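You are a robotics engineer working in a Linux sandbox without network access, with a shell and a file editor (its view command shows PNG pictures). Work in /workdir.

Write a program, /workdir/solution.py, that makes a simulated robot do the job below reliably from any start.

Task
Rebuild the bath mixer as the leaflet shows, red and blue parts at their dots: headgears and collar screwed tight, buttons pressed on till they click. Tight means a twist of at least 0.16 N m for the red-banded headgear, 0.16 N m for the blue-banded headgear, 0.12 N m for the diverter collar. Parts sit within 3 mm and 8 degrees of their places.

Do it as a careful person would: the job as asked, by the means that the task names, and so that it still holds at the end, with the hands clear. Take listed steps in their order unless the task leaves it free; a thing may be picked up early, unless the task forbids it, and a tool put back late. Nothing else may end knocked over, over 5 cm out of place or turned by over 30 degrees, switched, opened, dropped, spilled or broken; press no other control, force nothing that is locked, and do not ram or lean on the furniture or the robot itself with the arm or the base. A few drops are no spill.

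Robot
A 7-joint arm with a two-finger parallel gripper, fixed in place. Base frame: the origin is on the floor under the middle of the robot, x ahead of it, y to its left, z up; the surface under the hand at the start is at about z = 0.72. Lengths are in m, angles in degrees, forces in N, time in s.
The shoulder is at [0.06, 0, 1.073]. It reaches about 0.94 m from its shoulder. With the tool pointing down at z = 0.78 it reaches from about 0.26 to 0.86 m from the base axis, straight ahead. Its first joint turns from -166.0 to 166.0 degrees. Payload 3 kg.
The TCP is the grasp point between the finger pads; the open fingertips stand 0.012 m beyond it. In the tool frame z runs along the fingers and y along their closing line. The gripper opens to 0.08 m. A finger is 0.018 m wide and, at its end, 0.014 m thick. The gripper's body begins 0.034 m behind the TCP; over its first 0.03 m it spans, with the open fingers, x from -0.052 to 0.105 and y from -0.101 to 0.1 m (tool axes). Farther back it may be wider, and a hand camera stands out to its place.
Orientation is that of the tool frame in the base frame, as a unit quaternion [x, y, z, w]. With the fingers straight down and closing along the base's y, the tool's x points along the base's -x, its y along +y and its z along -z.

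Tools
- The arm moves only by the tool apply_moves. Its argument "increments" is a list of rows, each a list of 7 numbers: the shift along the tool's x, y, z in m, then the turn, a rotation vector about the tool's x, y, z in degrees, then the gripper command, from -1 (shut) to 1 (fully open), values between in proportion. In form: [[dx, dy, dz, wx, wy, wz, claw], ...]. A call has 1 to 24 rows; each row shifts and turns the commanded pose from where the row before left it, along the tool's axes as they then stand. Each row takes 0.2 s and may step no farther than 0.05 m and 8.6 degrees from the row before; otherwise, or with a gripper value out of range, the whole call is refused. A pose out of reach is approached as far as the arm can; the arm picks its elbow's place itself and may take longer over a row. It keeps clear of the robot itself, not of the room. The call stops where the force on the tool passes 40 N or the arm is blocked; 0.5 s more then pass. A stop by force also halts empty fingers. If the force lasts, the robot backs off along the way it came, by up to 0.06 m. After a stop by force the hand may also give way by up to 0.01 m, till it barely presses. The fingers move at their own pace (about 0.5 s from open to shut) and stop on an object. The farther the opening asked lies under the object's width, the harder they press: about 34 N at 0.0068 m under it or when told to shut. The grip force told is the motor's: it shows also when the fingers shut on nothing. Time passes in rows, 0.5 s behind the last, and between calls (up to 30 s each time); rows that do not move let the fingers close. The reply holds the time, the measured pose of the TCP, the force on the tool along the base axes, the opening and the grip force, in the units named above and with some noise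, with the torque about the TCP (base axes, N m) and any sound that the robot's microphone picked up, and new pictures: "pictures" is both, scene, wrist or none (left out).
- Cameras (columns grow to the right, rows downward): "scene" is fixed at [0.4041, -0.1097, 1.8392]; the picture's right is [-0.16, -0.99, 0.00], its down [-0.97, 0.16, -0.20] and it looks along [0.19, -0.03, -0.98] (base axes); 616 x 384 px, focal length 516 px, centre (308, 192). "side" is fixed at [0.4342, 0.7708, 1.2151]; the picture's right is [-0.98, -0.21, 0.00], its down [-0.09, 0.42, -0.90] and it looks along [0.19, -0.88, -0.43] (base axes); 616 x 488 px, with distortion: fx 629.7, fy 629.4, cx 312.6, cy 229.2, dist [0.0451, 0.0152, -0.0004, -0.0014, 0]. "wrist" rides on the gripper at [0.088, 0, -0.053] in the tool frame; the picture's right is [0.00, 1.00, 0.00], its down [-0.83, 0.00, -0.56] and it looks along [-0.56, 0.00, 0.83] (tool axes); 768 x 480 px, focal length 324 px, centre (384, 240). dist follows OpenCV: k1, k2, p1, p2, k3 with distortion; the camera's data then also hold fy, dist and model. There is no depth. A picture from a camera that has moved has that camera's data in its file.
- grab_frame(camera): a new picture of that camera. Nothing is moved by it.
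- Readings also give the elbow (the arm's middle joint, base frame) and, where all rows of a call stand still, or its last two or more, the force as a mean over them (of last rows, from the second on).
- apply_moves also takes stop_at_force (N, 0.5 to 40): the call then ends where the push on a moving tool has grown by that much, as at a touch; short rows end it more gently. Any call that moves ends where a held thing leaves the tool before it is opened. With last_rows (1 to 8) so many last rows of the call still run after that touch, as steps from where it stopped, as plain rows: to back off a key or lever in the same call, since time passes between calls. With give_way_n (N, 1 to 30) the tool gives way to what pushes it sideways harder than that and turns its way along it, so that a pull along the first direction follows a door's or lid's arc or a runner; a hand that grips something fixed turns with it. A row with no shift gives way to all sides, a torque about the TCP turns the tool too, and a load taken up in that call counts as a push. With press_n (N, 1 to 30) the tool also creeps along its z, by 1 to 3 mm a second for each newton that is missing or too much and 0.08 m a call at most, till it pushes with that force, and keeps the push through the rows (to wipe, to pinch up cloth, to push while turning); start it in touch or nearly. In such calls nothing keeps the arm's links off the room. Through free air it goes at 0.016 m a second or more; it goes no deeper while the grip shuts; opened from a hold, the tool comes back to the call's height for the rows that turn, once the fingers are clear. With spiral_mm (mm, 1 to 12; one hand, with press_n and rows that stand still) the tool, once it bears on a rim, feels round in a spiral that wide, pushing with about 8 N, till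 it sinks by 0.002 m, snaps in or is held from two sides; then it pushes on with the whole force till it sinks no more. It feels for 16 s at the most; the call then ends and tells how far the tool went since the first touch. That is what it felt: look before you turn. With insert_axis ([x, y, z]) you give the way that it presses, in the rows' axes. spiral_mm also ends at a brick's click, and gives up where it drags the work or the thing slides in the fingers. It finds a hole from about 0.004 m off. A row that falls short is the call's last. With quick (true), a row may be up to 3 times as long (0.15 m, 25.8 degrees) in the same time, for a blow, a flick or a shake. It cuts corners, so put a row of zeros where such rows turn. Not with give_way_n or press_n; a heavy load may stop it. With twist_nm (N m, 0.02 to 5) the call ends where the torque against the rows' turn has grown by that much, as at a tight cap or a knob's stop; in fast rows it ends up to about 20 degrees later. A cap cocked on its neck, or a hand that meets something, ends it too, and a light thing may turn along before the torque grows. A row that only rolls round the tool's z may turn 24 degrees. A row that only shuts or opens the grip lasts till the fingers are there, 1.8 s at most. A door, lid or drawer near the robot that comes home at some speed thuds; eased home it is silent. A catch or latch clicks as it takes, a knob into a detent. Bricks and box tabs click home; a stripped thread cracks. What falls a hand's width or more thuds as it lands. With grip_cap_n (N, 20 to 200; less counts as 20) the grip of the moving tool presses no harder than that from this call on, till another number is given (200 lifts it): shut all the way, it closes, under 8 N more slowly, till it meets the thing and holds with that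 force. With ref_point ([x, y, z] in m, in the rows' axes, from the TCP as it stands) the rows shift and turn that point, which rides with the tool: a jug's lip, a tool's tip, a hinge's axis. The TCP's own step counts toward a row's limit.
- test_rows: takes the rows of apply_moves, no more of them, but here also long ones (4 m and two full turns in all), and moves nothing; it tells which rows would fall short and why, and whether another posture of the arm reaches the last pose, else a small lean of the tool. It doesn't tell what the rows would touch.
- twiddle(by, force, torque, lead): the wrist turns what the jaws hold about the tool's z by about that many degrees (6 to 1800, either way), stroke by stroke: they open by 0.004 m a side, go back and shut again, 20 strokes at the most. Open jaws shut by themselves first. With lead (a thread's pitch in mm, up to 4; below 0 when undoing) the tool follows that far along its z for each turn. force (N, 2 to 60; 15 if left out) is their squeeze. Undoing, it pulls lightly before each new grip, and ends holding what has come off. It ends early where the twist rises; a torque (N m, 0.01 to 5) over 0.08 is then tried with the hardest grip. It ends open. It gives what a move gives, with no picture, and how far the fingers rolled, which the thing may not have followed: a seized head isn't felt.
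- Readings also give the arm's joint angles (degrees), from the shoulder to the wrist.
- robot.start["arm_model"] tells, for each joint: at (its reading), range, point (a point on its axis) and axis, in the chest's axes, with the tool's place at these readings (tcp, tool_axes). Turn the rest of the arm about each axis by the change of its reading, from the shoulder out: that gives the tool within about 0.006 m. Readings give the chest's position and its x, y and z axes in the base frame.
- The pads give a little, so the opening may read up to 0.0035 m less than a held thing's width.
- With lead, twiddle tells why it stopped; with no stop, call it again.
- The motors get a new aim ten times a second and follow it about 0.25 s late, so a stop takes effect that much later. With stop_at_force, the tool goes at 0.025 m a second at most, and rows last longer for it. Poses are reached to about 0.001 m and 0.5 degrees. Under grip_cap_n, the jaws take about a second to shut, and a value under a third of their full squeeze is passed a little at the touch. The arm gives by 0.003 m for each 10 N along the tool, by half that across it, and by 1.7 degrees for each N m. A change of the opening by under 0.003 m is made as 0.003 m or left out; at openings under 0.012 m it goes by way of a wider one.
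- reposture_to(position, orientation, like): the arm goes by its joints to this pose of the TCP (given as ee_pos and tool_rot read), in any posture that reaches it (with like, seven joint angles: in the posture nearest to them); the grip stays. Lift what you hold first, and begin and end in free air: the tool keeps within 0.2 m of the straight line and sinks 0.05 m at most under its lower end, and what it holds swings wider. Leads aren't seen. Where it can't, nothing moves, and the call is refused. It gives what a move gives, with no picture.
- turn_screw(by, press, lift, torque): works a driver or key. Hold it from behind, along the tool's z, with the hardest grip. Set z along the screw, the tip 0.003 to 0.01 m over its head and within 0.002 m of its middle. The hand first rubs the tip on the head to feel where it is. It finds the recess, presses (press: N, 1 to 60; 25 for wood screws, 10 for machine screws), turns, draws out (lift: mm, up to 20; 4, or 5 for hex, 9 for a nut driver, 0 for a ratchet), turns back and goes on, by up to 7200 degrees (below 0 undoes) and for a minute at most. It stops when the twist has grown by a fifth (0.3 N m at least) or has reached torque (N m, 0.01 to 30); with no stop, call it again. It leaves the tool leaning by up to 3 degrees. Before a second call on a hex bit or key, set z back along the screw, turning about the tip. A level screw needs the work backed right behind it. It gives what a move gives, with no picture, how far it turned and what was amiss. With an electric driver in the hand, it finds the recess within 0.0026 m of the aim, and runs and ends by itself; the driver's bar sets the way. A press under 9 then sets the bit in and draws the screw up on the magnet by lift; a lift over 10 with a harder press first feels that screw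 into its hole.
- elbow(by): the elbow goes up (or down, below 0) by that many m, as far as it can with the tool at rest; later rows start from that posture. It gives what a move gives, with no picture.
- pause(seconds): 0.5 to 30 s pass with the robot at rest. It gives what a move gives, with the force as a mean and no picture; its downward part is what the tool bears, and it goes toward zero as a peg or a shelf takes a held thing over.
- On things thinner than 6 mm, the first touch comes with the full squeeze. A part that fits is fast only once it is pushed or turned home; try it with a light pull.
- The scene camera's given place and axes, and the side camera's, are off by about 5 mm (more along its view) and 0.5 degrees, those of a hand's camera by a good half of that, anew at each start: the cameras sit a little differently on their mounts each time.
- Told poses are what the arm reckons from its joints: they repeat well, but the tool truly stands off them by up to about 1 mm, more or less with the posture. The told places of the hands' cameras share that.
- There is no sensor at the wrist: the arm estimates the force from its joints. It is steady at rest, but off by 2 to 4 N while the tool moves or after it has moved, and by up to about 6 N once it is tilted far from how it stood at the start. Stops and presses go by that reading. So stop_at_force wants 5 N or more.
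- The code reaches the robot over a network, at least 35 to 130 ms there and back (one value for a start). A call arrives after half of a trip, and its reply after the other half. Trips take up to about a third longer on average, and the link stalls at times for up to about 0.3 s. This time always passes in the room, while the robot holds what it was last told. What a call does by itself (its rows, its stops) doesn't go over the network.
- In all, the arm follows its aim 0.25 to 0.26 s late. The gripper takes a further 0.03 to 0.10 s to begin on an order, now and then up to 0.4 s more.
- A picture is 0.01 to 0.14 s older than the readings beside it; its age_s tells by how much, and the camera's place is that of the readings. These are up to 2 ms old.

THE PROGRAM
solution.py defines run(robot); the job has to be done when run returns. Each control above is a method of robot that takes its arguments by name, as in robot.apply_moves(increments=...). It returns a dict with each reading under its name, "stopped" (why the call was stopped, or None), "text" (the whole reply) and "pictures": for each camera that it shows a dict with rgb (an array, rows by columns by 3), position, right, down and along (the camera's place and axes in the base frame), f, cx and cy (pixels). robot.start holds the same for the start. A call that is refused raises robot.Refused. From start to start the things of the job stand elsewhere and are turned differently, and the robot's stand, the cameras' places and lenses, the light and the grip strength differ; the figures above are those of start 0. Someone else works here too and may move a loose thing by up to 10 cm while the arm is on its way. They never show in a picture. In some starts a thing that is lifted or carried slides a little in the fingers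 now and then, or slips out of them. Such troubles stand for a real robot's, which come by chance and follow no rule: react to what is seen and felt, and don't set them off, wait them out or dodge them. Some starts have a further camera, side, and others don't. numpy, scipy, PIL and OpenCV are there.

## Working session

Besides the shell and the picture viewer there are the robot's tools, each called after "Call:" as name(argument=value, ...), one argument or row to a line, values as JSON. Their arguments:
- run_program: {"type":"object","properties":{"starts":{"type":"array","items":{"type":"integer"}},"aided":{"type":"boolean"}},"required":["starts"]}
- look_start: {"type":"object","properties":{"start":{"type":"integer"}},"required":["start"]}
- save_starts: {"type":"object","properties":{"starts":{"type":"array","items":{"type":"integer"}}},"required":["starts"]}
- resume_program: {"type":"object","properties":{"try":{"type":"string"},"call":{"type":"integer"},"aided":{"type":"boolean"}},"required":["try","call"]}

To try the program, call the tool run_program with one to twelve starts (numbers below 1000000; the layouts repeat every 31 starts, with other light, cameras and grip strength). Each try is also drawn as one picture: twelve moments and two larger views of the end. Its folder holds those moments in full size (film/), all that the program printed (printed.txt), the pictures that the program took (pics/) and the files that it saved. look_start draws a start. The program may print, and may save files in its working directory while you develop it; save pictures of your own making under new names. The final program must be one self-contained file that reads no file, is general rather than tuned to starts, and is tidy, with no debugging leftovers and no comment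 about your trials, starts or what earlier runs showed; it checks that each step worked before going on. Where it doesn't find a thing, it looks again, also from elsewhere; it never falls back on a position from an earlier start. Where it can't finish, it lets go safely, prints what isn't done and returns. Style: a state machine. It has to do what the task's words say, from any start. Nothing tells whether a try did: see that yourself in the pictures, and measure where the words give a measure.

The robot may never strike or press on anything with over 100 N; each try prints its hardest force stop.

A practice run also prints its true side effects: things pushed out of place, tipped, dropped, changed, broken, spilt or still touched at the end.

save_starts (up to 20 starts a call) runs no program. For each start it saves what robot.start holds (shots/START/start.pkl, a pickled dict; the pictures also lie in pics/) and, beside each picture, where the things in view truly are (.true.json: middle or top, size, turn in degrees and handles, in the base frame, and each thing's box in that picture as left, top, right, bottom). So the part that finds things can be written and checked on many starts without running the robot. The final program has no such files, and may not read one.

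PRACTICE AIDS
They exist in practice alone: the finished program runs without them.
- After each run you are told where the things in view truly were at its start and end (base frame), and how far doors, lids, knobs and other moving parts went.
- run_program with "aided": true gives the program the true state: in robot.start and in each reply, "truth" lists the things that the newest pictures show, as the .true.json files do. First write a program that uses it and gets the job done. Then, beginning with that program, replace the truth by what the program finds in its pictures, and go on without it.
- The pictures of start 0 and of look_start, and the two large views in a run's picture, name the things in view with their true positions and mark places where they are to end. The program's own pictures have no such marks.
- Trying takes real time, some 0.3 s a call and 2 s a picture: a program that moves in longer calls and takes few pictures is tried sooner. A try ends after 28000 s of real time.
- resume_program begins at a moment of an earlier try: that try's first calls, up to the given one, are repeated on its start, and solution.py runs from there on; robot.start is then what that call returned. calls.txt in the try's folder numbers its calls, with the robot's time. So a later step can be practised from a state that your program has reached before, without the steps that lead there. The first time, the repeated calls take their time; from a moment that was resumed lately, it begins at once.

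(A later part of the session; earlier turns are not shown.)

```bash
cd /workdir && ls && wc -l src/*.py
```

```text
build.sh
dev
pics
py
runs
shots
solution.py
src
start0
tmp
   99 src/a_head.py
   91 src/b_picture.py
  211 src/c_shapes.py
  130 src/d_things.py
  211 src/e_find.py
  303 src/f_arm.py
  518 src/g_job.py
 1563 total
```

```bash
cd /workdir && cat src/a_head.py src/b_picture.py src/c_shapes.py
```

```text
"""Rebuilds the bath mixer with one arm and its wrist camera.

Lengths are in metres and angles in degrees; the outlines of the parts are listed in millimetres.
"""
from collections import Counter, namedtuple
from dataclasses import dataclass
from enum import Enum, auto
from functools import cached_property
from itertools import product

import cv2
import numpy as np
from scipy.optimize import least_squares
from scipy.spatial.transform import Rotation

MM = 0.001
UP = np.array([0.0, 0.0, 1.0])
ZERO = np.zeros(3)
TABLE = 0.72


def unit(v):
    return v / np.maximum(np.linalg.norm(v, axis=-1, keepdims=True), 1e-12)


def wrap(angle, period=360.0):
    return (angle + period / 2) % period - period / 2


def bearing(v):
    return float(np.degrees(np.arctan2(v[1], v[0])))


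def heading(angle):
    return np.array([np.cos(np.radians(angle)), np.sin(np.radians(angle)), 0.0])


def turned(axis, angle):
    return Rotation.from_euler(axis, angle, degrees=True)


def gap(a, b):
    """Distance between two points as seen from above."""
    return float(np.hypot(a[0] - b[0], a[1] - b[1]))


def first(pair):
    return pair[0]


def at_height(p, z):
    return np.array([p[0], p[1], z])


class Pose:
    """A place and a turn. For a part, the place is the middle of its foot."""

    def __init__(self, place, turn=None):
        self.place = np.array(place, float)
        self.turn = Rotation.identity() if turn is None else turn
        self.matrix = self.turn.as_matrix()

    def apply(self, points):
        return self.place + np.asarray(points) @ self.matrix.T

    def undo(self, points):
        return (points - self.place) @ self.matrix

    def times(self, other):
        return Pose(self.apply(other.place), self.turn * other.turn)

    def inverse(self):
        return Pose(self.undo(ZERO), self.turn.inv())

    def shifted(self, shift):
        return Pose(self.place + shift, self.turn)

    def spun(self, angle):
        """Turned about its own axis."""
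        return Pose(self.place, self.turn * turned("z", angle))

    def at(self, z):
        return Pose(at_height(self.place, z), self.turn)

    @property
    def axis(self):
        return self.matrix[:, 2]

    @property
    def lean(self):
        return float(np.degrees(np.arccos(np.clip(self.axis[2], -1, 1))))

    @property
    def yaw(self):
        return bearing(self.matrix[:, 1]) - 90


def tool_pose(reply):
    return Pose(reply["ee_pos"], Rotation.from_quat(reply["tool_rot"]))


# ---------------------------------------------------------------- pictures

MOUNT_DOUBT = np.r_[[4 * MM] * 3, np.radians([0.4] * 3)]


class Picture:
    """A wrist picture with the camera and the hand as they stood."""

    def __init__(self, reply, mount):
        shot = reply["pictures"]["wrist"]
        self.rgb = np.asarray(shot["rgb"])
        self.focal = shot["f"]
        self.centre = np.array([shot["cx"], shot["cy"]]) - 0.5
        self.told_eye = np.array(shot["position"], float)
        self.told_axes = Rotation.from_matrix(np.stack([shot["right"], shot["down"], shot["along"]], 1)).as_matrix()
        self.tool = tool_pose(reply)
        self.fingers = [(box, self.tool) for box in finger_boxes(reply["width"])]
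        self.set_mount(mount)

    def set_mount(self, mount):
        """Corrects the told camera by a shift and a small turn, both in its own axes."""
        self.eye = self.told_eye + self.told_axes @ mount[:3]
        self.axes = self.told_axes @ Rotation.from_rotvec(mount[3:6]).as_matrix()

    def project(self, points):
        q = (points - self.eye) @ self.axes
        return q[..., :2] / np.maximum(q[..., 2:], 1e-3) * self.focal + self.centre

    def on_level(self, pixels, z):
        """Where the rays through the pixels meet the level z."""
        flat = (np.asarray(pixels, float) - self.centre) / self.focal
        rays = np.concatenate([flat, np.ones_like(flat[..., :1])], -1) @ self.axes.T
        return self.eye + rays * ((z - self.eye[2]) / np.minimum(rays[..., 2:], -1e-3))

    def sees(self, points, screens=()):
        """Which points are in the frame, and hidden neither by a finger nor by one of the screens."""
        pixels = self.project(points)
        seen = np.all((pixels > 4) & (pixels < np.array(self.rgb.shape[1::-1]) - 5), -1)
        for solid, pose in self.fingers + list(screens):
            if seen.any():
                seen[seen] = ~solid.hides(pose.undo(points[seen]), pose.undo(self.eye))
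        return seen

    @cached_property
    def smooth(self):
        return cv2.GaussianBlur(self.rgb.astype(np.float32), (0, 0), 0.7)

    @cached_property
    def grain(self):
        """The direction of the edge at each pixel, as the cosine and sine of twice its normal's angle."""
        gx, gy = (cv2.Sobel(self.smooth, cv2.CV_32F, *order, scale=0.125) for order in ((1, 0), (0, 1)))
        xx, yy, xy = (gx * gx).sum(2), (gy * gy).sum(2), (gx * gy).sum(2)
        return np.dstack([xx - yy, 2 * xy]) / (xx + yy + 40.0)[..., None]

    @cached_property
    def broad_grain(self):
        return cv2.GaussianBlur(self.grain, (0, 0), 1.8)

    @cached_property
    def paints(self):
        """A mask for each paint, told apart by the log ratios of red and of blue to green."""
        light = np.log(self.smooth + 6.0)
        red, blue = light[..., 0] - light[..., 1], light[..., 2] - light[..., 1]
        masks = {"red": (red > 0.45) & (red + blue > 0.35),
                 "blue": (red < -0.1) & (blue - red > 0.45),
                 "orange": (red > 0.33) & (blue < -0.36) & (red + blue < 0.35),
                 "brass": (red < 0.45) & (blue < -0.52),
                 "dark": light.max(2) < 4.65,
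                 "bright": light.max(2) > 4.65,
                 "green": (red < -0.14) & (blue < -0.1) & (blue > -0.55),
                 "grey": (np.abs(red) < 0.14) & (np.abs(blue) < 0.18) & (light[..., 1] > 4.0)}
        return {name: mask.astype(np.uint8) for name, mask in masks.items()}

    def edges_near(self, pixels, normals, reach):
        """The strongest edge along each normal: its offset in pixels and whether there is one."""
        steps = np.arange(-reach - 1, reach + 1.01, 0.5)
        line = (pixels[:, None] + normals[:, None] * steps[:, None]).astype(np.float32)
        profile = cv2.remap(self.smooth, line, None, cv2.INTER_CUBIC, borderMode=cv2.BORDER_REPLICATE)
        slope = np.linalg.norm(profile[:, 2:] - profile[:, :-2], axis=2)
        best, rows = np.argmax(slope[:, 1:-1], 1) + 1, np.arange(len(slope))
        before, peak, after = slope[rows, best - 1], slope[rows, best], slope[rows, best + 1]
        offset = steps[best + 1] + 0.25 * (before - after) / np.minimum(before - 2 * peak + after, -1e-6)
        return offset, (peak >= before) & (peak >= after) & (peak > 7)


def sample(image, pixels):
    flat = pixels.reshape(-1, pixels.shape[-2], 2).astype(np.float32)
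    values = cv2.remap(image, flat, None, cv2.INTER_LINEAR, borderMode=cv2.BORDER_CONSTANT)
    return values.reshape(pixels.shape[:-1] + image.shape[2:])


# ---------------------------------------------------------------- shapes and their fit to pictures

class Box:
    """A block between two corners."""

    def __init__(self, one, other):
        self.low, self.high = np.minimum(one, other) * MM, np.maximum(one, other) * MM

    def hides(self, points, eye):
        way = np.where(np.abs(points - eye) < 1e-9, 1e-9, points - eye)
        a, b = (self.low - eye) / way, (self.high - eye) / way
        enter, leave = np.minimum(a, b).max(-1), np.maximum(a, b).min(-1)
        return (enter < leave) & (enter < 1)

    def distance(self, points):
        """How far the points are outside the block; below 0 inside it."""
        beyond = np.maximum(self.low - points, points - self.high)
        return np.linalg.norm(np.maximum(beyond, 0), axis=-1) + np.minimum(beyond.max(-1), 0)

    @cached_property
    def corners(self):
        return np.array(list(product(*zip(self.low, self.high))))

    @cached_property
    def cloud(self):
        """Points on the block's faces."""
        counts = np.ceil((self.high - self.low) / (6 * MM)).astype(int) + 1
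        points = np.stack(np.meshgrid(*map(np.linspace, self.low, self.high, counts)), -1).reshape(-1, 3)
        return points[self.distance(points) > -1e-6]


class Lathe:
    """A turned solid. Its section runs up the outside; each corner is (radius, height, marks, paint).

    The mark "o" says that the corner shows as a rim, "|" that the face after it shows its flanks.
    """
    CELL = 0.25 * MM
    MARCH = np.cumsum(np.linspace(0.9, 4.5, 24)) * MM

    def __init__(self, *corners):
        self.corners = [(c[0] * MM, c[1] * MM, *(c[2:] + ("", ""))[:2]) for c in corners]
        self.section = np.array([c[:2] for c in self.corners])
        self.radius, self.height = self.section.max(0)
        cells = np.round(self.section / self.CELL).astype(np.int32)
        solid = cv2.fillPoly(np.zeros(cells.max(0)[::-1] + 2, np.uint8), [cells], 1)
        solid = cv2.erode(solid, np.ones((3, 3), np.uint8))
        solid[0] = 0
        self.solid = solid > 0

    def faces(self):
        return zip(self.corners, self.corners[1:])

    def hides(self, points, eye):
        steps = points[:, None] + unit(eye - points)[:, None] * self.MARCH[:, None]
        column = np.minimum(np.hypot(steps[..., 0], steps[..., 1]) / self.CELL + 0.5, self.solid.shape[1] - 1)
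        row = np.clip(steps[..., 2] / self.CELL + 0.5, 0, self.solid.shape[0] - 1)
        return self.solid[row.astype(int), column.astype(int)].any(1)

    def contour(self, eye, spacing):
        """Points on the rims and flanks, and the lines' directions there."""
        points, directions = [np.zeros((0, 3))], [np.zeros((0, 3))]
        for radius, z, marks, _ in self.corners:
            if "o" in marks:
                spokes = spokes_for(radius, spacing)
                points.append(radius * spokes + z * UP)
                directions.append(np.cross(UP, spokes))
        for (r0, z0, marks, _), (r1, z1, _, _) in self.faces():
            if "|" in marks:
                cosine = (r0 + (r1 - r0) / (z1 - z0) * (eye[2] - z0)) / max(np.hypot(eye[0], eye[1]), 1e-6)
                count = max(1, round((z1 - z0) / spacing))
                for side in (1, -1) if abs(cosine) < 0.95 else ():
                    spoke = heading(bearing(eye) + side * np.degrees(np.arccos(cosine)))
                    low, high = r0 * spoke + z0 * UP, r1 * spoke + z1 * UP
                    points.append(low + np.outer((np.arange(count) + 0.5) / count, high - low))
                    directions.append(np.tile(unit(high - low), (count, 1)))
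        return np.vstack(points), np.vstack(directions)

    def patches(self, spacing):
        """Points on each face, with the face's paint."""
        for (r0, z0, _, paint), (r1, z1, _, _) in self.faces():
            count = max(1, round(np.hypot(r1 - r0, z1 - z0) / spacing))
            for share in (np.arange(count) + 0.5) / count:
                radius = r0 + share * (r1 - r0)
                yield paint, radius * spokes_for(radius, spacing) + (z0 + share * (z1 - z0)) * UP

    @cached_property
    def cloud(self):
        return np.vstack([points for _, points in self.patches(4 * MM)])


def spokes_for(radius, spacing):
    angles = np.linspace(0, 2 * np.pi, max(6, int(2 * np.pi * radius / spacing)), endpoint=False)
    return np.stack([np.cos(angles), np.sin(angles), 0 * angles], 1)


class Model:
    """Turned solids that are fixed to each other, each with its pose."""

    def __init__(self, *pieces):
        self.pieces = [piece if isinstance(piece, tuple) else (piece, Pose(ZERO)) for piece in pieces]

    def placed(self, pose):
        return [(lathe, pose.times(own)) for lathe, own in self.pieces]

    def contour(self, picture, pose, screens=(), spacing=1.5 * MM):
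        """The contour points that the picture shows, and the contour's normals in the picture."""
        points, directions = [], []
        for lathe, own in self.placed(pose):
            p, d = lathe.contour(own.undo(picture.eye), spacing)
            points.append(own.apply(p))
            directions.append(own.turn.apply(d))
        points, directions = np.vstack(points), np.vstack(directions)
        seen = picture.sees(points, [*self.placed(pose), *screens])
        points, directions = points[seen], directions[seen]
        along = unit(picture.project(points + 1e-4 * directions) - picture.project(points))
        return points, along[:, ::-1] * [-1, 1]

    def match(self, picture, pose, shifts, screens=(), broad=False):
        """How well the picture shows the model, up to 1, for each shift of the pose; None if it is out of sight.

        Chrome looks grey only from above, where it mirrors the ceiling.
        """
        points, normals = self.contour(picture, pose, screens, 2 * MM)
        if len(points) < 15:
            return None
        doubled = np.stack([normals[:, 0] ** 2 - normals[:, 1] ** 2, 2 * normals[:, 0] * normals[:, 1]], 1)
        grain = sample(picture.broad_grain if broad else picture.grain, picture.project(points + shifts[:, None]))
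        scores = (grain * doubled).sum(2).mean(1)
        shares = []
        from_above = min(pose.axis[2], unit(picture.eye - pose.place)[2]) > 0.7
        for paint, own in self.patches.items():
            points = pose.apply(own)
            points = points[picture.sees(points, [*self.placed(pose), *screens])]
            if len(points) >= 4 and (from_above or paint != "grey"):
                shares.append(sample(picture.paints[paint], picture.project(points + shifts[:, None])).mean(1))
        return scores - (0.6 * np.maximum(0.7 - np.mean(shares, 0), 0) if shares else 0)

    def in_sight(self, picture, pose, screens):
        """The share of the contour that the screens leave in sight."""
        return len(self.contour(picture, pose, screens, 3 * MM)[0]) / max(len(self.contour(picture, pose, (), 3 * MM)[0]), 1)

    def score(self, pictures, pose, screens=()):
        """The mean match of the pictures that have the model in sight."""
        scores = [self.match(picture, pose, np.zeros((1, 3)), screens) for picture in pictures]
        scores = [score[0] for score in scores if score is not None]
        return float(np.mean(scores)) if scores else -1.0

    @cached_property
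    def patches(self):
        found = {}
        for lathe, own in self.pieces:
            for paint, points in lathe.patches(3 * MM):
                found.setdefault(paint, []).append(own.apply(points))
        return {paint: np.vstack(points) for paint, points in found.items() if paint}


def lattice(spans, step):
    """Shifts that fill a box, given by its half widths."""
    axes = [np.arange(-round(span / step), round(span / step) + 1) * step for span in spans]
    return np.stack(np.meshgrid(*axes), -1).reshape(-1, 3)


def best_shift(pictures, model, pose, shifts, screens=(), broad=False):
    """The score and the pose of the shift that matches best."""
    scores = [model.match(picture, pose, shifts, screens, broad) for picture in pictures]
    scores = [score for score in scores if score is not None]
    if not scores:
        return -1.0, pose
    mean = np.mean(scores, 0)
    return float(mean.max()), Pose(pose.place + shifts[np.argmax(mean)], pose.turn)


def refine(pictures, model, pose, doubt, screens=(), reaches=(3, 2, 1.5), axes=None, mount=None):
    """Fits the model's contour to the edges in the pictures.

    doubt: how far the pose may be off, three shifts and three turns in the given axes (0: not at all).
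    With a mount given, the camera's mount error is fitted too, in place.
    """
    axes = Rotation.identity() if axes is None else axes
    scale = np.r_[doubt[:3], np.radians(doubt[3:]), MOUNT_DOUBT if mount is not None else []]
    free = scale > 0
    values = np.r_[np.zeros(6), mount if mount is not None else []]

    def posed(x):
        values[free] = x * scale[free]
        if mount is not None:
            mount[:] = values[6:]
            for picture in pictures:
                picture.set_mount(mount)
        return Pose(pose.place + axes.apply(values[:3]), Rotation.from_rotvec(axes.apply(values[3:6])) * pose.turn)

    def errors(x):
        now = posed(x)
        off = np.concatenate([((picture.project(now.apply(own)) - found) * normals).sum(1)
                              for picture, own, found, normals in pairs]) / 0.5
        return np.r_[np.sign(off) * np.sqrt(np.log1p(off ** 2)) * 0.5, x]

    x = values[free] / scale[free]
    for reach in reaches:
        now, pairs = posed(x), []
        for picture in pictures:
            points, normals = model.contour(picture, now, screens)
            if len(points):
                pixels = picture.project(points)
                offset, good = picture.edges_near(pixels, normals, reach)
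                pairs.append((picture, now.undo(points)[good], (pixels + normals * offset[:, None])[good], normals[good]))
        if pairs:
            x = least_squares(errors, x, diff_step=None, max_nfev=12, xtol=1e-3, ftol=1e-4).x
    return posed(x)
```

```bash
cd /workdir && cat src/d_things.py src/e_find.py
```

```text
# ---------------------------------------------------------------- the mixer and its parts

TAP_PITCH = 0.09
THREAD = 0.0044
FLANGE = 0.075
DOT_PLACES = {"red": np.array([-0.047, TAP_PITCH, 0.0302]), "blue": np.array([-0.047, -TAP_PITCH, 0.0302])}
DOT = Lathe((0, 0), (8.8, 0, "o"), (0, 0.1))
TAP = Lathe((0, 30), (22.4, 30), (22.4, 74.4, "o"), (12.8, 74.4), (12.8, 79.4, "o"), (10.5, 79.4, "o"), (10.5, 68), (0, 68))
NECK = Lathe((0, 30), (12.5, 30), (12.5, 91.7, "o"), (8.8, 91.7, "o"), (8.8, 70), (0, 70))
BODY = Model(NECK, *[(TAP, Pose(np.array([0, side * TAP_PITCH, 0]))) for side in (1, -1)],
             *[(DOT, Pose(place)) for place in DOT_PLACES.values()])

BOARD = Box((-65, -135, 0), (45, 135, 29))
PIPES = [Box((-13, -66, 45), (13, 66, 72)), Box((-106, -11, 45), (-14, 11, 76))]
TRAY_WALLS = [Box((side * 107, -120, 0), (side * 110, 120, 16)) for side in (1, -1)]
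TRAY_WALLS += [Box((-110, side * 117, 0), (110, side * 120, 16)) for side in (1, -1)]
BEHIND_TRAY = Box((155, -200, 60), (156, 200, 240))
TRAY_SIZE = np.array([0.22, 0.24])
TRAY_FLOOR = 0.004
TRAY_RIM = 0.016
RING_POST = 0.012

PISTON = Lathe((0, 0), (8, 0.8, "o|", "brass"), (8, 18.8, "o"), (6.5, 20), (5.5, 20, "|"), (5.5, 34), (6, 34, "o|", "grey"),
               (6, 44, "", "grey"), (4, 46, "o", "grey"), (0, 46))
COLLAR = Lathe((12.5, 0), (16, 0, "o|"), (16, 10), (15.8, 11.6, "o"), (14, 14, "o", "grey"), (6.4, 14, "o"), (6.4, 11),
               (12.5, 11))
JUMPER = Lathe((0, 0), (9.1, 0.2, "o"), (9.1, 3), (9.5, 3.1, "o|"), (9.5, 6, "o"), (8.2, 7, "", "brass"), (4.7, 7, "|", "brass"),
               (4.8, 25.8, "o"), (3.9, 27, "o", "brass"), (0, 27))
RING = Lathe((13.3, 0, "o"), (17.5, 0, "o|", "orange"), (17.6, 4.5, "o", "orange"), (13.2, 4.5, "o"))
SHROUD = Lathe((19.3, 0, "o"), (22.1, 0, "o|"), (22, 18, "|"), (20, 25, "|"), (16, 31), (11.9, 33.9, "o|"), (12, 37, "o", "grey"),
               (4.9, 37, "o"), (4.9, 33), (19.3, 18))
HUB = Lathe((4.9, 0), (11, 1, "o|"), (10.9, 15, "o"), (10, 15.9, "o", "grey"), (5.8, 16, "o"), (4.9, 14.8, "o"))
SPOKE = Lathe((0, 10), (4, 10, "|"), (3.2, 19, "|"), (5, 24, "|"), (5, 28), (3, 29.5), (0, 29.5))
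HANDLE = Model(HUB, *[(SPOKE, Pose(0.008 * UP, turned("z", angle) * turned("y", 90))) for angle in (0, 90, 180, 270)])


def headgear(colour):
    return Lathe((0, 3), (5.2, 3), (5.2, 0, "o"), (10, 0, "o"), (10, 4), (16.4, 4.7, "o|"), (16.4, 6, "", "brass"), (12.5, 6, "", "brass"), (12.5, 20),
                 (9, 20, "o|", colour), (9.1, 30.1, "o"), (8, 31, "", colour), (4.3, 31, "o|", "brass"), (4.5, 58.5, "o"),
                 (3.3, 59.8, "o"), (0, 60))


def button(colour):
    return Lathe((0, 8), (4.5, 8, "", "dark"), (4.5, 0, "o"), (10.2, 0.2, "o|", colour), (10, 10.2, "o", colour),
                 (8, 11.5, "", colour), (3.5, 11.8, "", "bright"), (0, 12))


FINGERTIPS = 0.012


def finger_boxes(opening):
    """The two fingers in the tool's axes; they flare outwards above their pads."""
    inner = opening / 2 / MM
    steps = [(9.5, 0.5, 14.5, 12, -8), (11, 3, 22, -8, -20), (12, 8, 30, -20, -34)]
    return [Box((-x, side * (inner + near), low), (x, side * (inner + far), high))
            for x, near, far, low, high in steps for side in (1, -1)]


HAND = [Box((-21, -102, -34), (21, 102, -60)), Box((-32, -104, -60), (32, 104, -110)),
        Box((-53, -20, -47), (-30, 20, -92)), Box((68, -20, -44), (120, 20, -92)), Box((-50, -50, -100), (50, 50, -250))]


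@dataclass(eq=False)
class Part:
    """A part of the mixer. Its heights on the body are those of its foot over the table."""
    kind: str
    model: Model
    side: int           # where it goes: 1 the hot tap, 0 the middle, -1 the cold tap
    tray: int           # the side of the tray that it comes in
    paint: str          # the paint by which it is spotted
    paint_at: float     # that paint's height over the foot
    tips: float         # the fingertips' height over the foot when it is carried
    width: float        # the opening of that grip
    entered: float      # under this height it is past every edge that it can catch on
    depth: float        # where lowering it ends at the latest
    seat: float         # where it sits in the end
    twist: float = 0.0  # the twist that screws it tight, in N m
    pose: Pose = None   # where it was last seen
    strayed: bool = False
    fitted: bool = False

    @property
    def name(self):
        return {1: "hot ", 0: "diverter ", -1: "cold "}[self.side] + self.kind

    @property
    def lathe(self):
        return self.model.pieces[0][0]

    @property
    def leans(self):
        """The leans of its axis at which it rests on a flat floor. A ring or a handle is the same upside down."""
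        return {"piston": (0, 95), "collar": (0, 90, 180), "jumper": (0, 103), "headgear": (0, 103),
                "shroud": (0, 90, 130, 180), "button": (0, 90, 180)}.get(self.kind, (0,))

    @property
    def period(self):
        """The step between the turns about its axis at which it can be gripped and fitted."""
        return 90 if self.kind == "handle" else 10

    @property
    def in_hand(self):
        """Its pose in the tool's axes when it is gripped from above; a handle is taken between its spokes."""
        return Pose((self.tips + FINGERTIPS) * UP, turned("y", 180) * turned("z", 45 if self.kind == "handle" else 0))

    def comes_to_rest(self, lean):
        """The lean that it takes when it is let go at this one; None if that is not sure."""
        if lean < np.degrees(np.arctan2(self.lathe.radius, 0.6 * self.lathe.height)):
            return 0
        return next((rest for rest in self.leans if abs(lean - rest) < 12), None)


def leaflet_parts():
    """The parts in the order of the leaflet."""
    def part(kind, shape, side, tray, paint, *sizes, twist=0.0):
        model = shape if isinstance(shape, Model) else Model(shape)
        return Part(kind, model, side, tray, paint, *(size * MM for size in sizes), twist)

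    taps = ((1, "red"), (-1, "blue"))
    return [part("piston", PISTON, 0, 1, "grey", 42, 21.5, 11, 89.9, 72.5, 70),
            part("collar", COLLAR, 0, -1, "grey", 14, 2.5, 31, 89.5, 84, 82, twist=0.2),
            *[part("jumper", JUMPER, side, side, "brass", 12, 15, 9, 75, 66, 68) for side, _ in taps],
            *[part("ring", RING, side, side, "orange", 4, -0.5, 34.3, 78, 74.7, 74.7) for side, _ in taps],
            *[part("headgear", headgear(colour), side, side, colour, 27, 22, 17, 84, 77.5, 76, twist=0.38)
              for side, colour in taps],
            *[part("shroud", SHROUD, side, side, "grey", 37, 9, 43, 87.5, 82.7, 75) for side, _ in taps],
            *[part("handle", HANDLE, side, side, "grey", 16, 2.5, 31.3, 118, 109.5, 112) for side, _ in taps],
            *[part("button", button(colour), side, side, colour, 9, 2.5, 19.5, 132, 127, 129) for side, colour in taps]]


# ---------------------------------------------------------------- finding the body

def dots_in(picture, colour, level):
    """The middles of the patches of this colour that have a dot's size and roundness at that level."""
    outlines, _ = cv2.findContours(picture.paints[colour], cv2.RETR_EXTERNAL, cv2.CHAIN_APPROX_NONE)
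    for outline in outlines:
        if len(outline) >= 12:
            flat = (picture.on_level(outline[:, 0], level)[:, :2] / MM).astype(np.float32)
            moments = cv2.moments(flat)
            radius = np.sqrt(moments["m00"] / np.pi)
            if 6.5 < radius < 11.5 and cv2.minEnclosingCircle(flat)[1] < 1.25 * radius:
                yield np.array([moments["m10"] / moments["m00"] * MM, moments["m01"] / moments["m00"] * MM, level])


def body_candidates(picture):
    """The poses of the body that the pairs of a red and a blue dot in the picture suggest."""
    level = TABLE + DOT_PLACES["red"][2]
    for red in dots_in(picture, "red", level):
        for blue in dots_in(picture, "blue", level):
            if abs(gap(red, blue) - 2 * TAP_PITCH) < 0.009:
                turn = turned("z", bearing(red - blue) - 90)
                yield Pose((red + blue) / 2 - turn.apply((DOT_PLACES["red"] + DOT_PLACES["blue"]) / 2), turn)


def calibrate(pictures, body):
    """Finds the camera's mount error and the body's pose from pictures taken all round the body."""
    sightings = []
    for picture in pictures:
        for colour, own in DOT_PLACES.items():
            dot = body.apply(own)
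            sightings += [(picture, own, picture.project(seen)) for seen in dots_in(picture, colour, dot[2])
                          if gap(seen, dot) < 0.025]

    def posed(x):
        for picture in pictures:
            picture.set_mount(x[:6] * MOUNT_DOUBT)
        return Pose(body.place + x[6:9] * [0.02, 0.02, 0.001], turned("z", 5 * x[9]) * body.turn)

    def errors(x):
        now = posed(x)
        return np.r_[np.ravel([picture.project(now.apply(own)) - pixel for picture, own, pixel in sightings]), x]

    x = least_squares(errors, np.zeros(10), loss="soft_l1").x
    mount, rough = x[:6] * MOUNT_DOUBT, posed(x)
    return mount, refine(pictures, BODY, rough.at(TABLE), [0.01, 0.01, 0.001, 0, 0, 3], reaches=(4, 3, 2, 1.5), mount=mount)


# ---------------------------------------------------------------- finding trays and parts

def trays_in(picture):
    """The green areas in the picture: their poses, and whether each shows a whole tray."""
    mask = cv2.morphologyEx(picture.paints["green"], cv2.MORPH_OPEN, np.ones((3, 3), np.uint8))
    for outline in cv2.findContours(mask, cv2.RETR_EXTERNAL, cv2.CHAIN_APPROX_SIMPLE)[0]:
        flat = (picture.on_level(outline[:, 0], TABLE + TRAY_RIM)[:, :2] / MM).astype(np.float32)
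        if len(flat) > 3 and 8e3 < cv2.contourArea(flat) < 8e4:
            middle, size, angle = cv2.minAreaRect(flat)
            place = at_height(np.array(middle) * MM, TABLE)
            yaw = bearing(place) + wrap(angle - bearing(place), 90)
            if size[0] != size[1]:
                yaw = bearing(place) + wrap(angle + 90 * (size[0] > size[1]) - bearing(place), 180)
            yield Pose(place, turned("z", yaw)), bool(np.abs(np.sort(size) * MM - TRAY_SIZE).max() < 0.008)


def spot(picture, part, level, turns, screens=()):
    """The likeliest poses of the part, with their scores, if it rests at that level turned in one of these ways."""
    tile, spread = 0.018, lattice([0.011, 0.011, 0], 1.5 * MM)
    rows, columns = np.nonzero(picture.paints[part.paint][::2, ::2])
    pixels = np.stack([columns, rows], 1) * 2
    floor = picture.on_level(pixels, level + MM)
    near = np.linalg.norm(floor - picture.eye, axis=1) < 0.45
    pixels = pixels[near][picture.sees(floor[near], screens)]
    found = []
    for turn in turns:
        mark = turn.apply(part.paint_at * UP)
        points = picture.on_level(pixels, level - lowest(part, turn) + mark[2]) - mark
        cells, counts = np.unique(np.round(points[:, :2] / tile), axis=0, return_counts=True)
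        cells = cells[counts >= 4]
        for block in np.unique(cells // 4, axis=0):
            places = np.array([at_height(cell * tile, points[0, 2]) for cell in cells[(cells // 4 == block).all(1)]])
            shifts = places[:, None] - places.mean(0) + spread
            start = Pose(places.mean(0), turn)
            scores = part.model.match(picture, start, shifts.reshape(-1, 3), broad=True)
            if scores is not None:
                found += [(row.max(), start.shifted(own[row.argmax()])) for row, own in zip(scores.reshape(len(places), -1), shifts)]
    found = [hit for hit in distinct(found, part)[:8] if part.model.in_sight(picture, hit[1], screens) > 0.6]
    return distinct([sharpen([picture], part, pose, screens) for _, pose in found[:4]], part)


def sharpen(pictures, part, pose, screens=()):
    """The best match close to a rough pose; a handle or a lying part is also turned a little."""
    middle = middle_of(part, pose)
    hits = []
    for angle in (0, -3, 3, -6, 6) if part.kind == "handle" or 30 < pose.lean < 150 else (0,):
        turn = turned("z", angle)
        start = Pose(middle + turn.apply(pose.place - middle), turn * pose.turn)
        hits.append(best_shift(pictures, part.model, start, lattice([0.002, 0.002, 0], 0.5 * MM), screens))
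    return max(hits, key=first)


def pin_down(pictures, part, pose, screens):
    """The score and the exact pose of an upright part near a rough pose, from pictures of several sides."""
    _, pose = best_shift(pictures, part.model, pose, lattice([0.009, 0.009, 0.009], 1.5 * MM), screens, broad=True)
    _, pose = sharpen(pictures, part, pose, screens)
    pose = refine(pictures, part.model, pose, [2 * MM, 2 * MM, 2 * MM, 0, 0, 3 * (part.kind == "handle")], screens)
    return part.model.score(pictures, pose, screens), pose


def any_way_up(pictures, part, middle, screens):
    """The score and the exact pose of a part that may lean or lie in any way about a rough middle."""
    def about(turn, middle):
        return Pose(middle - turn.apply(part.lathe.height / 2 * UP), turn)

    def nudged(pose, step):
        twists = [Rotation.identity()] + [turned(axis, side * step) for side in (1, -1)
                                          for axis in ("xyz" if part.kind == "handle" else "xy")]
        return max((best_shift(pictures, part.model, about(pose.turn * twist, middle_of(part, pose)),
                               lattice([0.0015] * 3, 0.75 * MM), screens, broad=step > 3) for twist in twists), key=first)

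    def best_of(leans, count):
        shifts = lattice([0.012, 0.012, 0.008], 2 * MM)
        return sorted((best_shift(pictures, part.model, about(turn, middle), shifts, screens, broad=True)
                       for turn in turns_at(part, leans)), key=first)[-count:]

    def likelihood(fit):
        return fit[0] + 0.05 * (fit[1].lean < 6) + 0.05 * any(abs(fit[1].lean - lean) < 6 for lean in part.leans)

    hits = [hit for lean in part.leans for hit in best_of([lean], 1)]
    fits = [pin_down(pictures, part, pose, screens) for _, pose in hits]
    for _, pose in sorted(hits, key=first)[-1:] + best_of(range(15, 180 if len(part.leans) > 1 else 46, 15), 4):
        for step in (6, 6, 4, 3, 2):
            _, pose = nudged(pose, step)
        pose = refine(pictures, part.model, pose, [MM, MM, MM, 3, 3, 3 * (part.kind == "handle")], screens, axes=pose.turn)
        fits.append((part.model.score(pictures, pose, screens), pose))
    return max(fits, key=likelihood)


def on_stack(pictures, part, seat, screens):
    """The score and the pose of a part that sits in its seat or is caught above it."""
    _, pose = best_shift(pictures, part.model, seat.shifted(0.013 * UP), lattice([0.0015, 0.0015, 0.0135], 1.5 * MM), screens, True)
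    score, pose = max((pin_down(pictures, part, start, screens) for start in (seat, pose)), key=first)
    if score < 0.4 or pose.place[2] > seat.place[2] + 0.002:
        return any_way_up(pictures, part, middle_of(part, pose), screens)
    return score, pose


def gripped(picture, part, held, screens):
    """The pose, in the tool's axes, of a part that the fingers have just centred between them."""
    held = Pose(held.place * [part.kind != "handle", 0, 1], held.turn)
    pose = refine([picture], part.model, picture.tool.times(held), [0, 0.5 * MM, MM, 0, 0, 2], screens, axes=picture.tool.turn)
    held = picture.tool.inverse().times(pose)
    return Pose(held.place * [1, 0, 1], held.turn)


def watch(picture, part, held):
    """The score and the pose, in the tool's axes, of a carried part that may have slid down in the fingers."""
    tool, slides = picture.tool, np.arange(-1, 15, 0.25) * MM
    scores = part.model.match(picture, tool.times(held), np.outer(slides, tool.axis))
    if scores is None:
        return -1.0, held
    best = np.argmax(scores + 0.06 * (np.abs(slides) < 0.6 * MM))
    if abs(slides[best]) < 0.6 * MM:
        return scores[best], held
    pose = tool.times(held.shifted(slides[best] * UP))
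    pose = refine([picture], part.model, pose, [0.1 * MM, 0.1 * MM, 2 * MM, 0, 4, 0], axes=tool.turn)
    return part.model.score([picture], pose), tool.inverse().times(pose)


def turns_at(part, leans):
    """The turns that give the part one of these leans, in steps of 15 degrees."""
    for lean in leans:
        for yaw in np.linspace(0, 360, max(1, round(24 * np.sin(np.radians(lean)))), endpoint=False):
            for spin in range(0, 90 if part.kind == "handle" else 1, 15):
                yield turned("z", yaw) * turned("y", lean) * turned("z", spin - yaw)


def survey(picture, parts, screens=()):
    """Looks for parts that stand in a tray. The plainest come first, and no two are seen in the same spot."""
    order = ["headgear", "ring", "piston", "collar", "shroud", "handle", "jumper", "button"]
    screens, found = list(screens), {}
    for part in sorted(parts, key=lambda part: order.index(part.kind)):
        level = TABLE + (RING_POST if part.kind == "ring" else TRAY_FLOOR)
        found[part] = [pose for score, pose in spot(picture, part, level, turns_at(part, [0]), screens)
                       if score > 0.28 and not any(overlap(part, pose, other, poses[0]) for other, poses in found.items() if poses)]
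        if found[part]:
            screens += part.model.placed(found[part][0])
    return found


def overlap(part, pose, other, other_pose):
    return gap(middle_of(part, pose), middle_of(other, other_pose)) < 0.8 * (part.lathe.radius + other.lathe.radius)


def lowest(part, turn):
    """The height of the part's lowest point over its foot's middle, when it is turned so."""
    upright = turn.apply(UP)[2]
    return float((part.lathe.section @ [-np.sqrt(max(1 - upright ** 2, 0)), upright]).min())


def middle_of(part, pose):
    return pose.apply(part.lathe.height / 2 * UP)


def distinct(hits, part):
    """The hits from the best down, one for each spot."""
    kept = []
    for score, pose in sorted(hits, key=lambda hit: -hit[0])[:60]:
        if all(gap(middle_of(part, pose), middle_of(part, other)) > 0.012 for _, other in kept):
            kept.append((score, pose))
    return kept
```

```bash
cd /workdir && cat src/f_arm.py
```

```text
# ---------------------------------------------------------------- the arm

SHOULDER = np.array([0.06, 0.0, 0.0])
REACH = 0.785
WIDE = 0.08
YAW_RANGE = (-105, 190)


class Dropped(Exception):
    """The held part has left the fingers."""


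class Blocked(Exception):
    """A move through what should be free air was stopped."""


def pointing_down(place, yaw, tilt=0):
    """The tool with its fingers down. At yaw 0 they close along y, and the camera is on the robot's side.

    A tilt is about the closing line; above 0 it raises the camera.
    """
    return Pose(place, turned("z", yaw) * turned("y", 180 + tilt))


def azimuth(place):
    return bearing(place - SHOULDER)


def wrist_angle(tool):
    """The tool's yaw from the outward direction, counted the way that the wrist winds."""
    middle = sum(YAW_RANGE) / 2
    return middle + wrap(tool.yaw - azimuth(tool.place) - middle)


def within_reach(place):
    return at_height(SHOULDER + heading(azimuth(place)) * min(gap(place, SHOULDER), REACH), place[2])


def path(start, goal, stride):
    """Poses on the straight way to the goal."""
    swing = wrist_angle(goal) + azimuth(goal.place) - wrist_angle(start) - azimuth(start.place)
    rest = (start.turn.inv() * turned("z", -swing) * goal.turn).as_rotvec()
    way = goal.place - start.place
    count = int(max(np.linalg.norm(way) / stride, (abs(swing) + np.degrees(np.linalg.norm(rest))) / 8)) + 1
    return [Pose(start.place + share * way, turned("z", share * swing) * start.turn * Rotation.from_rotvec(share * rest))
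            for share in np.arange(1, count + 1) / count]


class Arm:
    """Moves the tool to poses in the base frame, and keeps track of the commanded pose."""

    def __init__(self, robot):
        self.robot = robot
        self.reply = robot.start
        self.aim = self.tool
        self.opening = WIDE
        self.held = None            # the pose of a carried part, in the tool's axes
        self.mount = np.zeros(6)    # how far the camera sits off its told place
        self.clicked = False

    @property
    def tool(self):
        return tool_pose(self.reply)

    @property
    def width(self):
        return self.reply["width"]

    def follow(self, poses, **options):
        """Steps through the poses; tells whether it came to the last without a stop."""
        for first in range(0, len(poses), 24):
            rows, aim = [], self.aim
            for pose in poses[first:first + 24]:
                step, aim = aim.inverse().times(pose), pose
                rows.append([*step.place, *step.turn.as_rotvec(degrees=True), 2 * self.opening / WIDE - 1])
            self.reply = self.robot.apply_moves(increments=np.round(rows, 7).tolist(), **options)
            self.clicked |= any(word in str(self.reply.get("heard")) for word in ("snap", "click"))
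            self.aim = self.tool if self.reply["stopped"] else aim
            if self.held is not None and "left the tool" in str(self.reply["stopped"]):
                raise Dropped
            if self.reply["stopped"]:
                return False
        return True

    def resync(self):
        """Takes drift out of the commanded pose, a part at a time since the joints land in steps."""
        miss = self.aim.inverse().times(self.tool)
        self.aim = self.aim.times(Pose(0.4 * miss.place, Rotation.from_rotvec(0.4 * miss.turn.as_rotvec())))

    def move(self, goal, stride=0.035):
        """Moves through free air."""
        if not self.follow(path(self.aim, goal, stride)):
            raise Blocked
        self.resync()

    def roll(self, angle):
        """Turns the tool about its own axis; anticlockwise, seen from above, for an angle above 0."""
        shares = np.linspace(0, 1, int(abs(angle) / 20) + 2)[1:]
        if not self.follow([self.aim.spun(-share * angle) for share in shares]):
            raise Blocked

    def settle(self, goal):
        """Brings the measured pose onto a goal that is close by."""
        for _ in range(3):
            miss = goal.inverse().times(self.tool)
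            if np.abs(miss.place).max() < 0.4 * MM and np.degrees(miss.turn.magnitude()) < 0.4:
                return
            self.resync()
            if not self.follow(path(self.aim, goal, 0.002)):
                raise Blocked

    def feel(self, shift, stride=0.004, force=12):
        """Moves straight, and slowly at the end, till it touches something; tells whether it came all the way."""
        start, goal, way = self.aim, self.aim.shifted(shift), unit(shift)
        near = goal.shifted(-way * min(0.003, np.linalg.norm(shift)))
        steps = path(start, near, stride) + path(near, goal, 0.8 * MM)
        if np.linalg.norm(shift) < 0.1 * MM or self.follow(steps, stop_at_force=force):
            return True
        self.aim = start.shifted(way * ((self.tool.place - start.place) @ way))
        return False

    def ease_off(self):
        """Ends a downward push."""
        self.follow([self.aim.at(max(self.aim.place[2], self.tool.place[2]))])

    def withdraw(self, shift):
        """Moves away from a touch, slowly at first."""
        near = self.aim.shifted(0.003 * unit(shift))
        if not self.follow(path(self.aim, near, 0.0016) + path(near, self.aim.shifted(shift), 0.008)):
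            raise Blocked

    def rise(self, z):
        if self.aim.place[2] < z - MM:
            self.move(self.aim.at(z), 0.02)

    def grip(self, opening):
        self.opening = min(opening, WIDE)
        self.follow([self.aim] * 2)

    def look(self):
        self.follow([self.aim], pictures="wrist")
        return Picture(self.reply, self.mount)


# ---------------------------------------------------------------- what stands on the table

class Bench:
    """Where the body, the trays and the parts were last seen."""

    def __init__(self):
        self.body = None
        self.trays = {}
        self.homes = {}
        self.parts = leaflet_parts()

    @property
    def fitted(self):
        return [part for part in self.parts if part.fitted]

    @property
    def top(self):
        """The height of the tallest thing."""
        return TABLE + max([NECK.height] + [part.seat + part.lathe.height for part in self.fitted])

    def seat(self, part):
        return self.body.times(Pose([0, part.side * TAP_PITCH, part.seat]))

    def stack(self, side):
        """One model of a tap or the neck with the parts that are on it, about the foot of its axis."""
        return Model(TAP if side else NECK, *[piece for part in self.fitted if part.side == side
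                                              for piece in part.model.placed(Pose(part.seat * UP))])

    def mixer(self):
        """One model of the body with all the parts that are on it."""
        return Model(*BODY.pieces, *[piece for part in self.fitted
                                     for piece in part.model.placed(Pose([0, part.side * TAP_PITCH, part.seat]))])

    def tray(self, side):
        """The tray's pose; till it has been seen, the place beside the board where it is sought."""
        return self.trays.get(side) or self.body.times(Pose([-0.04, side * 0.29, 0]))

    def parts_in(self, side):
        return [part for part in self.parts
                if part.pose is not None and not part.fitted and self.tray_under(middle_of(part, part.pose)) == side]

    def shift_tray(self, side, shift):
        for part in self.parts_in(side):
            part.pose = part.pose.shifted(shift)
        self.trays[side] = self.trays[side].shifted(shift)

    def tray_under(self, place):
        for side, tray in self.trays.items():
            if np.all(np.abs(tray.undo(place)[:2]) < TRAY_SIZE / 2):
                return side
        return None

    def floor(self, place):
        if BOARD.distance(self.body.undo(at_height(place, TABLE + MM))) < 0:
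            return TABLE + BOARD.high[2]
        return TABLE + (0 if self.tray_under(place) is None else TRAY_FLOOR)

    def solids(self, but=()):
        """The mixer and the loose parts, each piece with its pose."""
        loose = [part for part in self.parts if part.pose is not None and not part.fitted and part not in but]
        return [*self.mixer().placed(self.body), *[(box, self.body) for box in (BOARD, *PIPES)],
                *[piece for part in loose for piece in part.model.placed(part.pose)]]

    def screens(self, place, but=()):
        """The solids that may hide something at that place."""
        return [(solid, pose) for solid, pose in self.solids(but) if isinstance(solid, Box) or gap(pose.place, place) < 0.1]

    def obstacles(self, place, but=()):
        """Points on everything that the hand could meet at that place. The leaflet stands behind the cold tray."""
        solids = self.solids(but) + [(wall, tray) for wall in TRAY_WALLS for tray in self.trays.values()]
        solids += [(BEHIND_TRAY, home) for side, home in self.homes.items() if side < 0]
        cloud = np.vstack([pose.apply(solid.cloud) for solid, pose in solids])
        return cloud[np.hypot(*(cloud - place)[:, :2].T) < 0.17]

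    def bare_spot(self, part):
        """The place on the table in front of the board where the hand has most room to tilt."""
        def room(place):
            cloud, tcp = self.obstacles(place, [part]), place + 0.015 * UP
            return min(clearance(pointing_down(tcp, azimuth(place) + 90, tilt), HAND, cloud) for tilt in (STEEP, -25))

        spots = [self.body.apply([x, y, 0]) for x in (-0.21, -0.23, -0.25) for y in (0, 0.05, -0.05)]
        return max(spots, key=lambda place: min(room(place), 0.02))


# ---------------------------------------------------------------- choosing poses for the hand

PLAY = 0.008
STEEP = 55
Grip = namedtuple("Grip", "tool width opening cost")


def clearance(tool, boxes, cloud):
    local = tool.undo(cloud)
    return min(box.distance(local).min(initial=1.0) for box in boxes)


def underside(tool, boxes):
    return min(tool.apply(box.corners)[:, 2].min() for box in boxes)


def merit(tool, boxes, cloud, wrist=0.0):
    """How good a pose is: by the room that it leaves, by its reach, and by the wrist's nearness to that angle."""
    if not YAW_RANGE[0] <= wrist_angle(tool) <= YAW_RANGE[1]:
        return -1.0
    room, overreach = clearance(tool, boxes, cloud), gap(tool.apply(-0.21 * UP), SHOULDER) - REACH
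    return min(room, 0.008) + 2 * min(room - 0.003, 0) - max(overreach, 0) - 2e-5 * abs(wrist_angle(tool) - wrist)


def tool_poses(part, pose, held):
    """The poses of the tool that hold the part so at that pose, all round its axis."""
    return [pose.spun(angle).times(held.inverse()) for angle in range(0, 360, part.period)]


def holds(part):
    """The ways to take the part as it rests: the tool's pose, the width between the fingers and a cost.

    A part that has fallen over is taken from above to be moved, and from aslant where it can then be stood up.
    """
    pose = part.pose
    if pose.lean < 45:
        yield from ((tool, part.width, 0) for tool in tool_poses(part, pose, part.in_hand))
    if pose.lean > 8 and part.kind != "handle":
        waist = pose.apply(min(part.tips + 0.006, part.lathe.height - 0.002) * UP)
        sideways = azimuth(waist) + 90
        top = sideways if pose.lean > 165 else bearing(pose.axis)
        for turn in range(0, 360, 30 if pose.lean > 165 else 180):
            yield pointing_down(waist + 0.006 * UP, top + turn), part.width, 0.02
        if 60 < pose.lean < 120:
            for turn in (90, -90):
                yield pointing_down(middle_of(part, pose) + 0.006 * UP, top + turn), part.lathe.height, 0.03
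        if pose.lean > 60 and abs(wrap(top - sideways)) < 30 and gap(waist, SHOULDER) < 0.6:
            yield pointing_down(waist, top, STEEP).times(Pose(-0.006 * UP)), part.width, 0


def grips(part, floor):
    """The holds with a wide and with a narrow opening, each raised till the hand clears the floor."""
    for (tool, width, cost), play in product(holds(part), (PLAY, PLAY / 2)):
        opening = min(width + 2 * play, WIDE)
        lift = max(floor + 0.8 * MM - underside(tool, HAND + finger_boxes(opening)), 0)
        yield Grip(tool.shifted(lift * UP), width, opening, cost + lift + 0.006 * (play < PLAY))


def placings(part, held, spot):
    """The poses of the tool that set the held part on the table at that spot, each with a cost.

    The more upright it comes to rest, the better; a part that is left lying should point sideways.
    """
    sideways = azimuth(spot) + 90
    turns = [(sideways, tilt) for tilt in range(-45, STEEP + 1, 2)] + [(sideways + turn, 0) for turn in (0, 90, -90, -180)]
    for yaw, tilt in turns:
        turn = pointing_down(spot, yaw, tilt).turn * held.turn
        pose = Pose(spot - lowest(part, turn) * UP, turn)
        tool, rest = pose.times(held.inverse()), part.comes_to_rest(pose.lean)
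        sunk = spot[2] - min(underside(tool, HAND) - 0.004, underside(tool, finger_boxes(part.width)))
        if sunk < 0.002 or tilt == 0:
            astray = abs(wrap(bearing(pose.axis) - sideways)) if rest and rest < 180 else 0
            yield (200 if rest is None else rest + 0.3 * abs(pose.lean - rest)) + 0.1 * astray, tool.shifted(max(sunk, 0) * UP)
```

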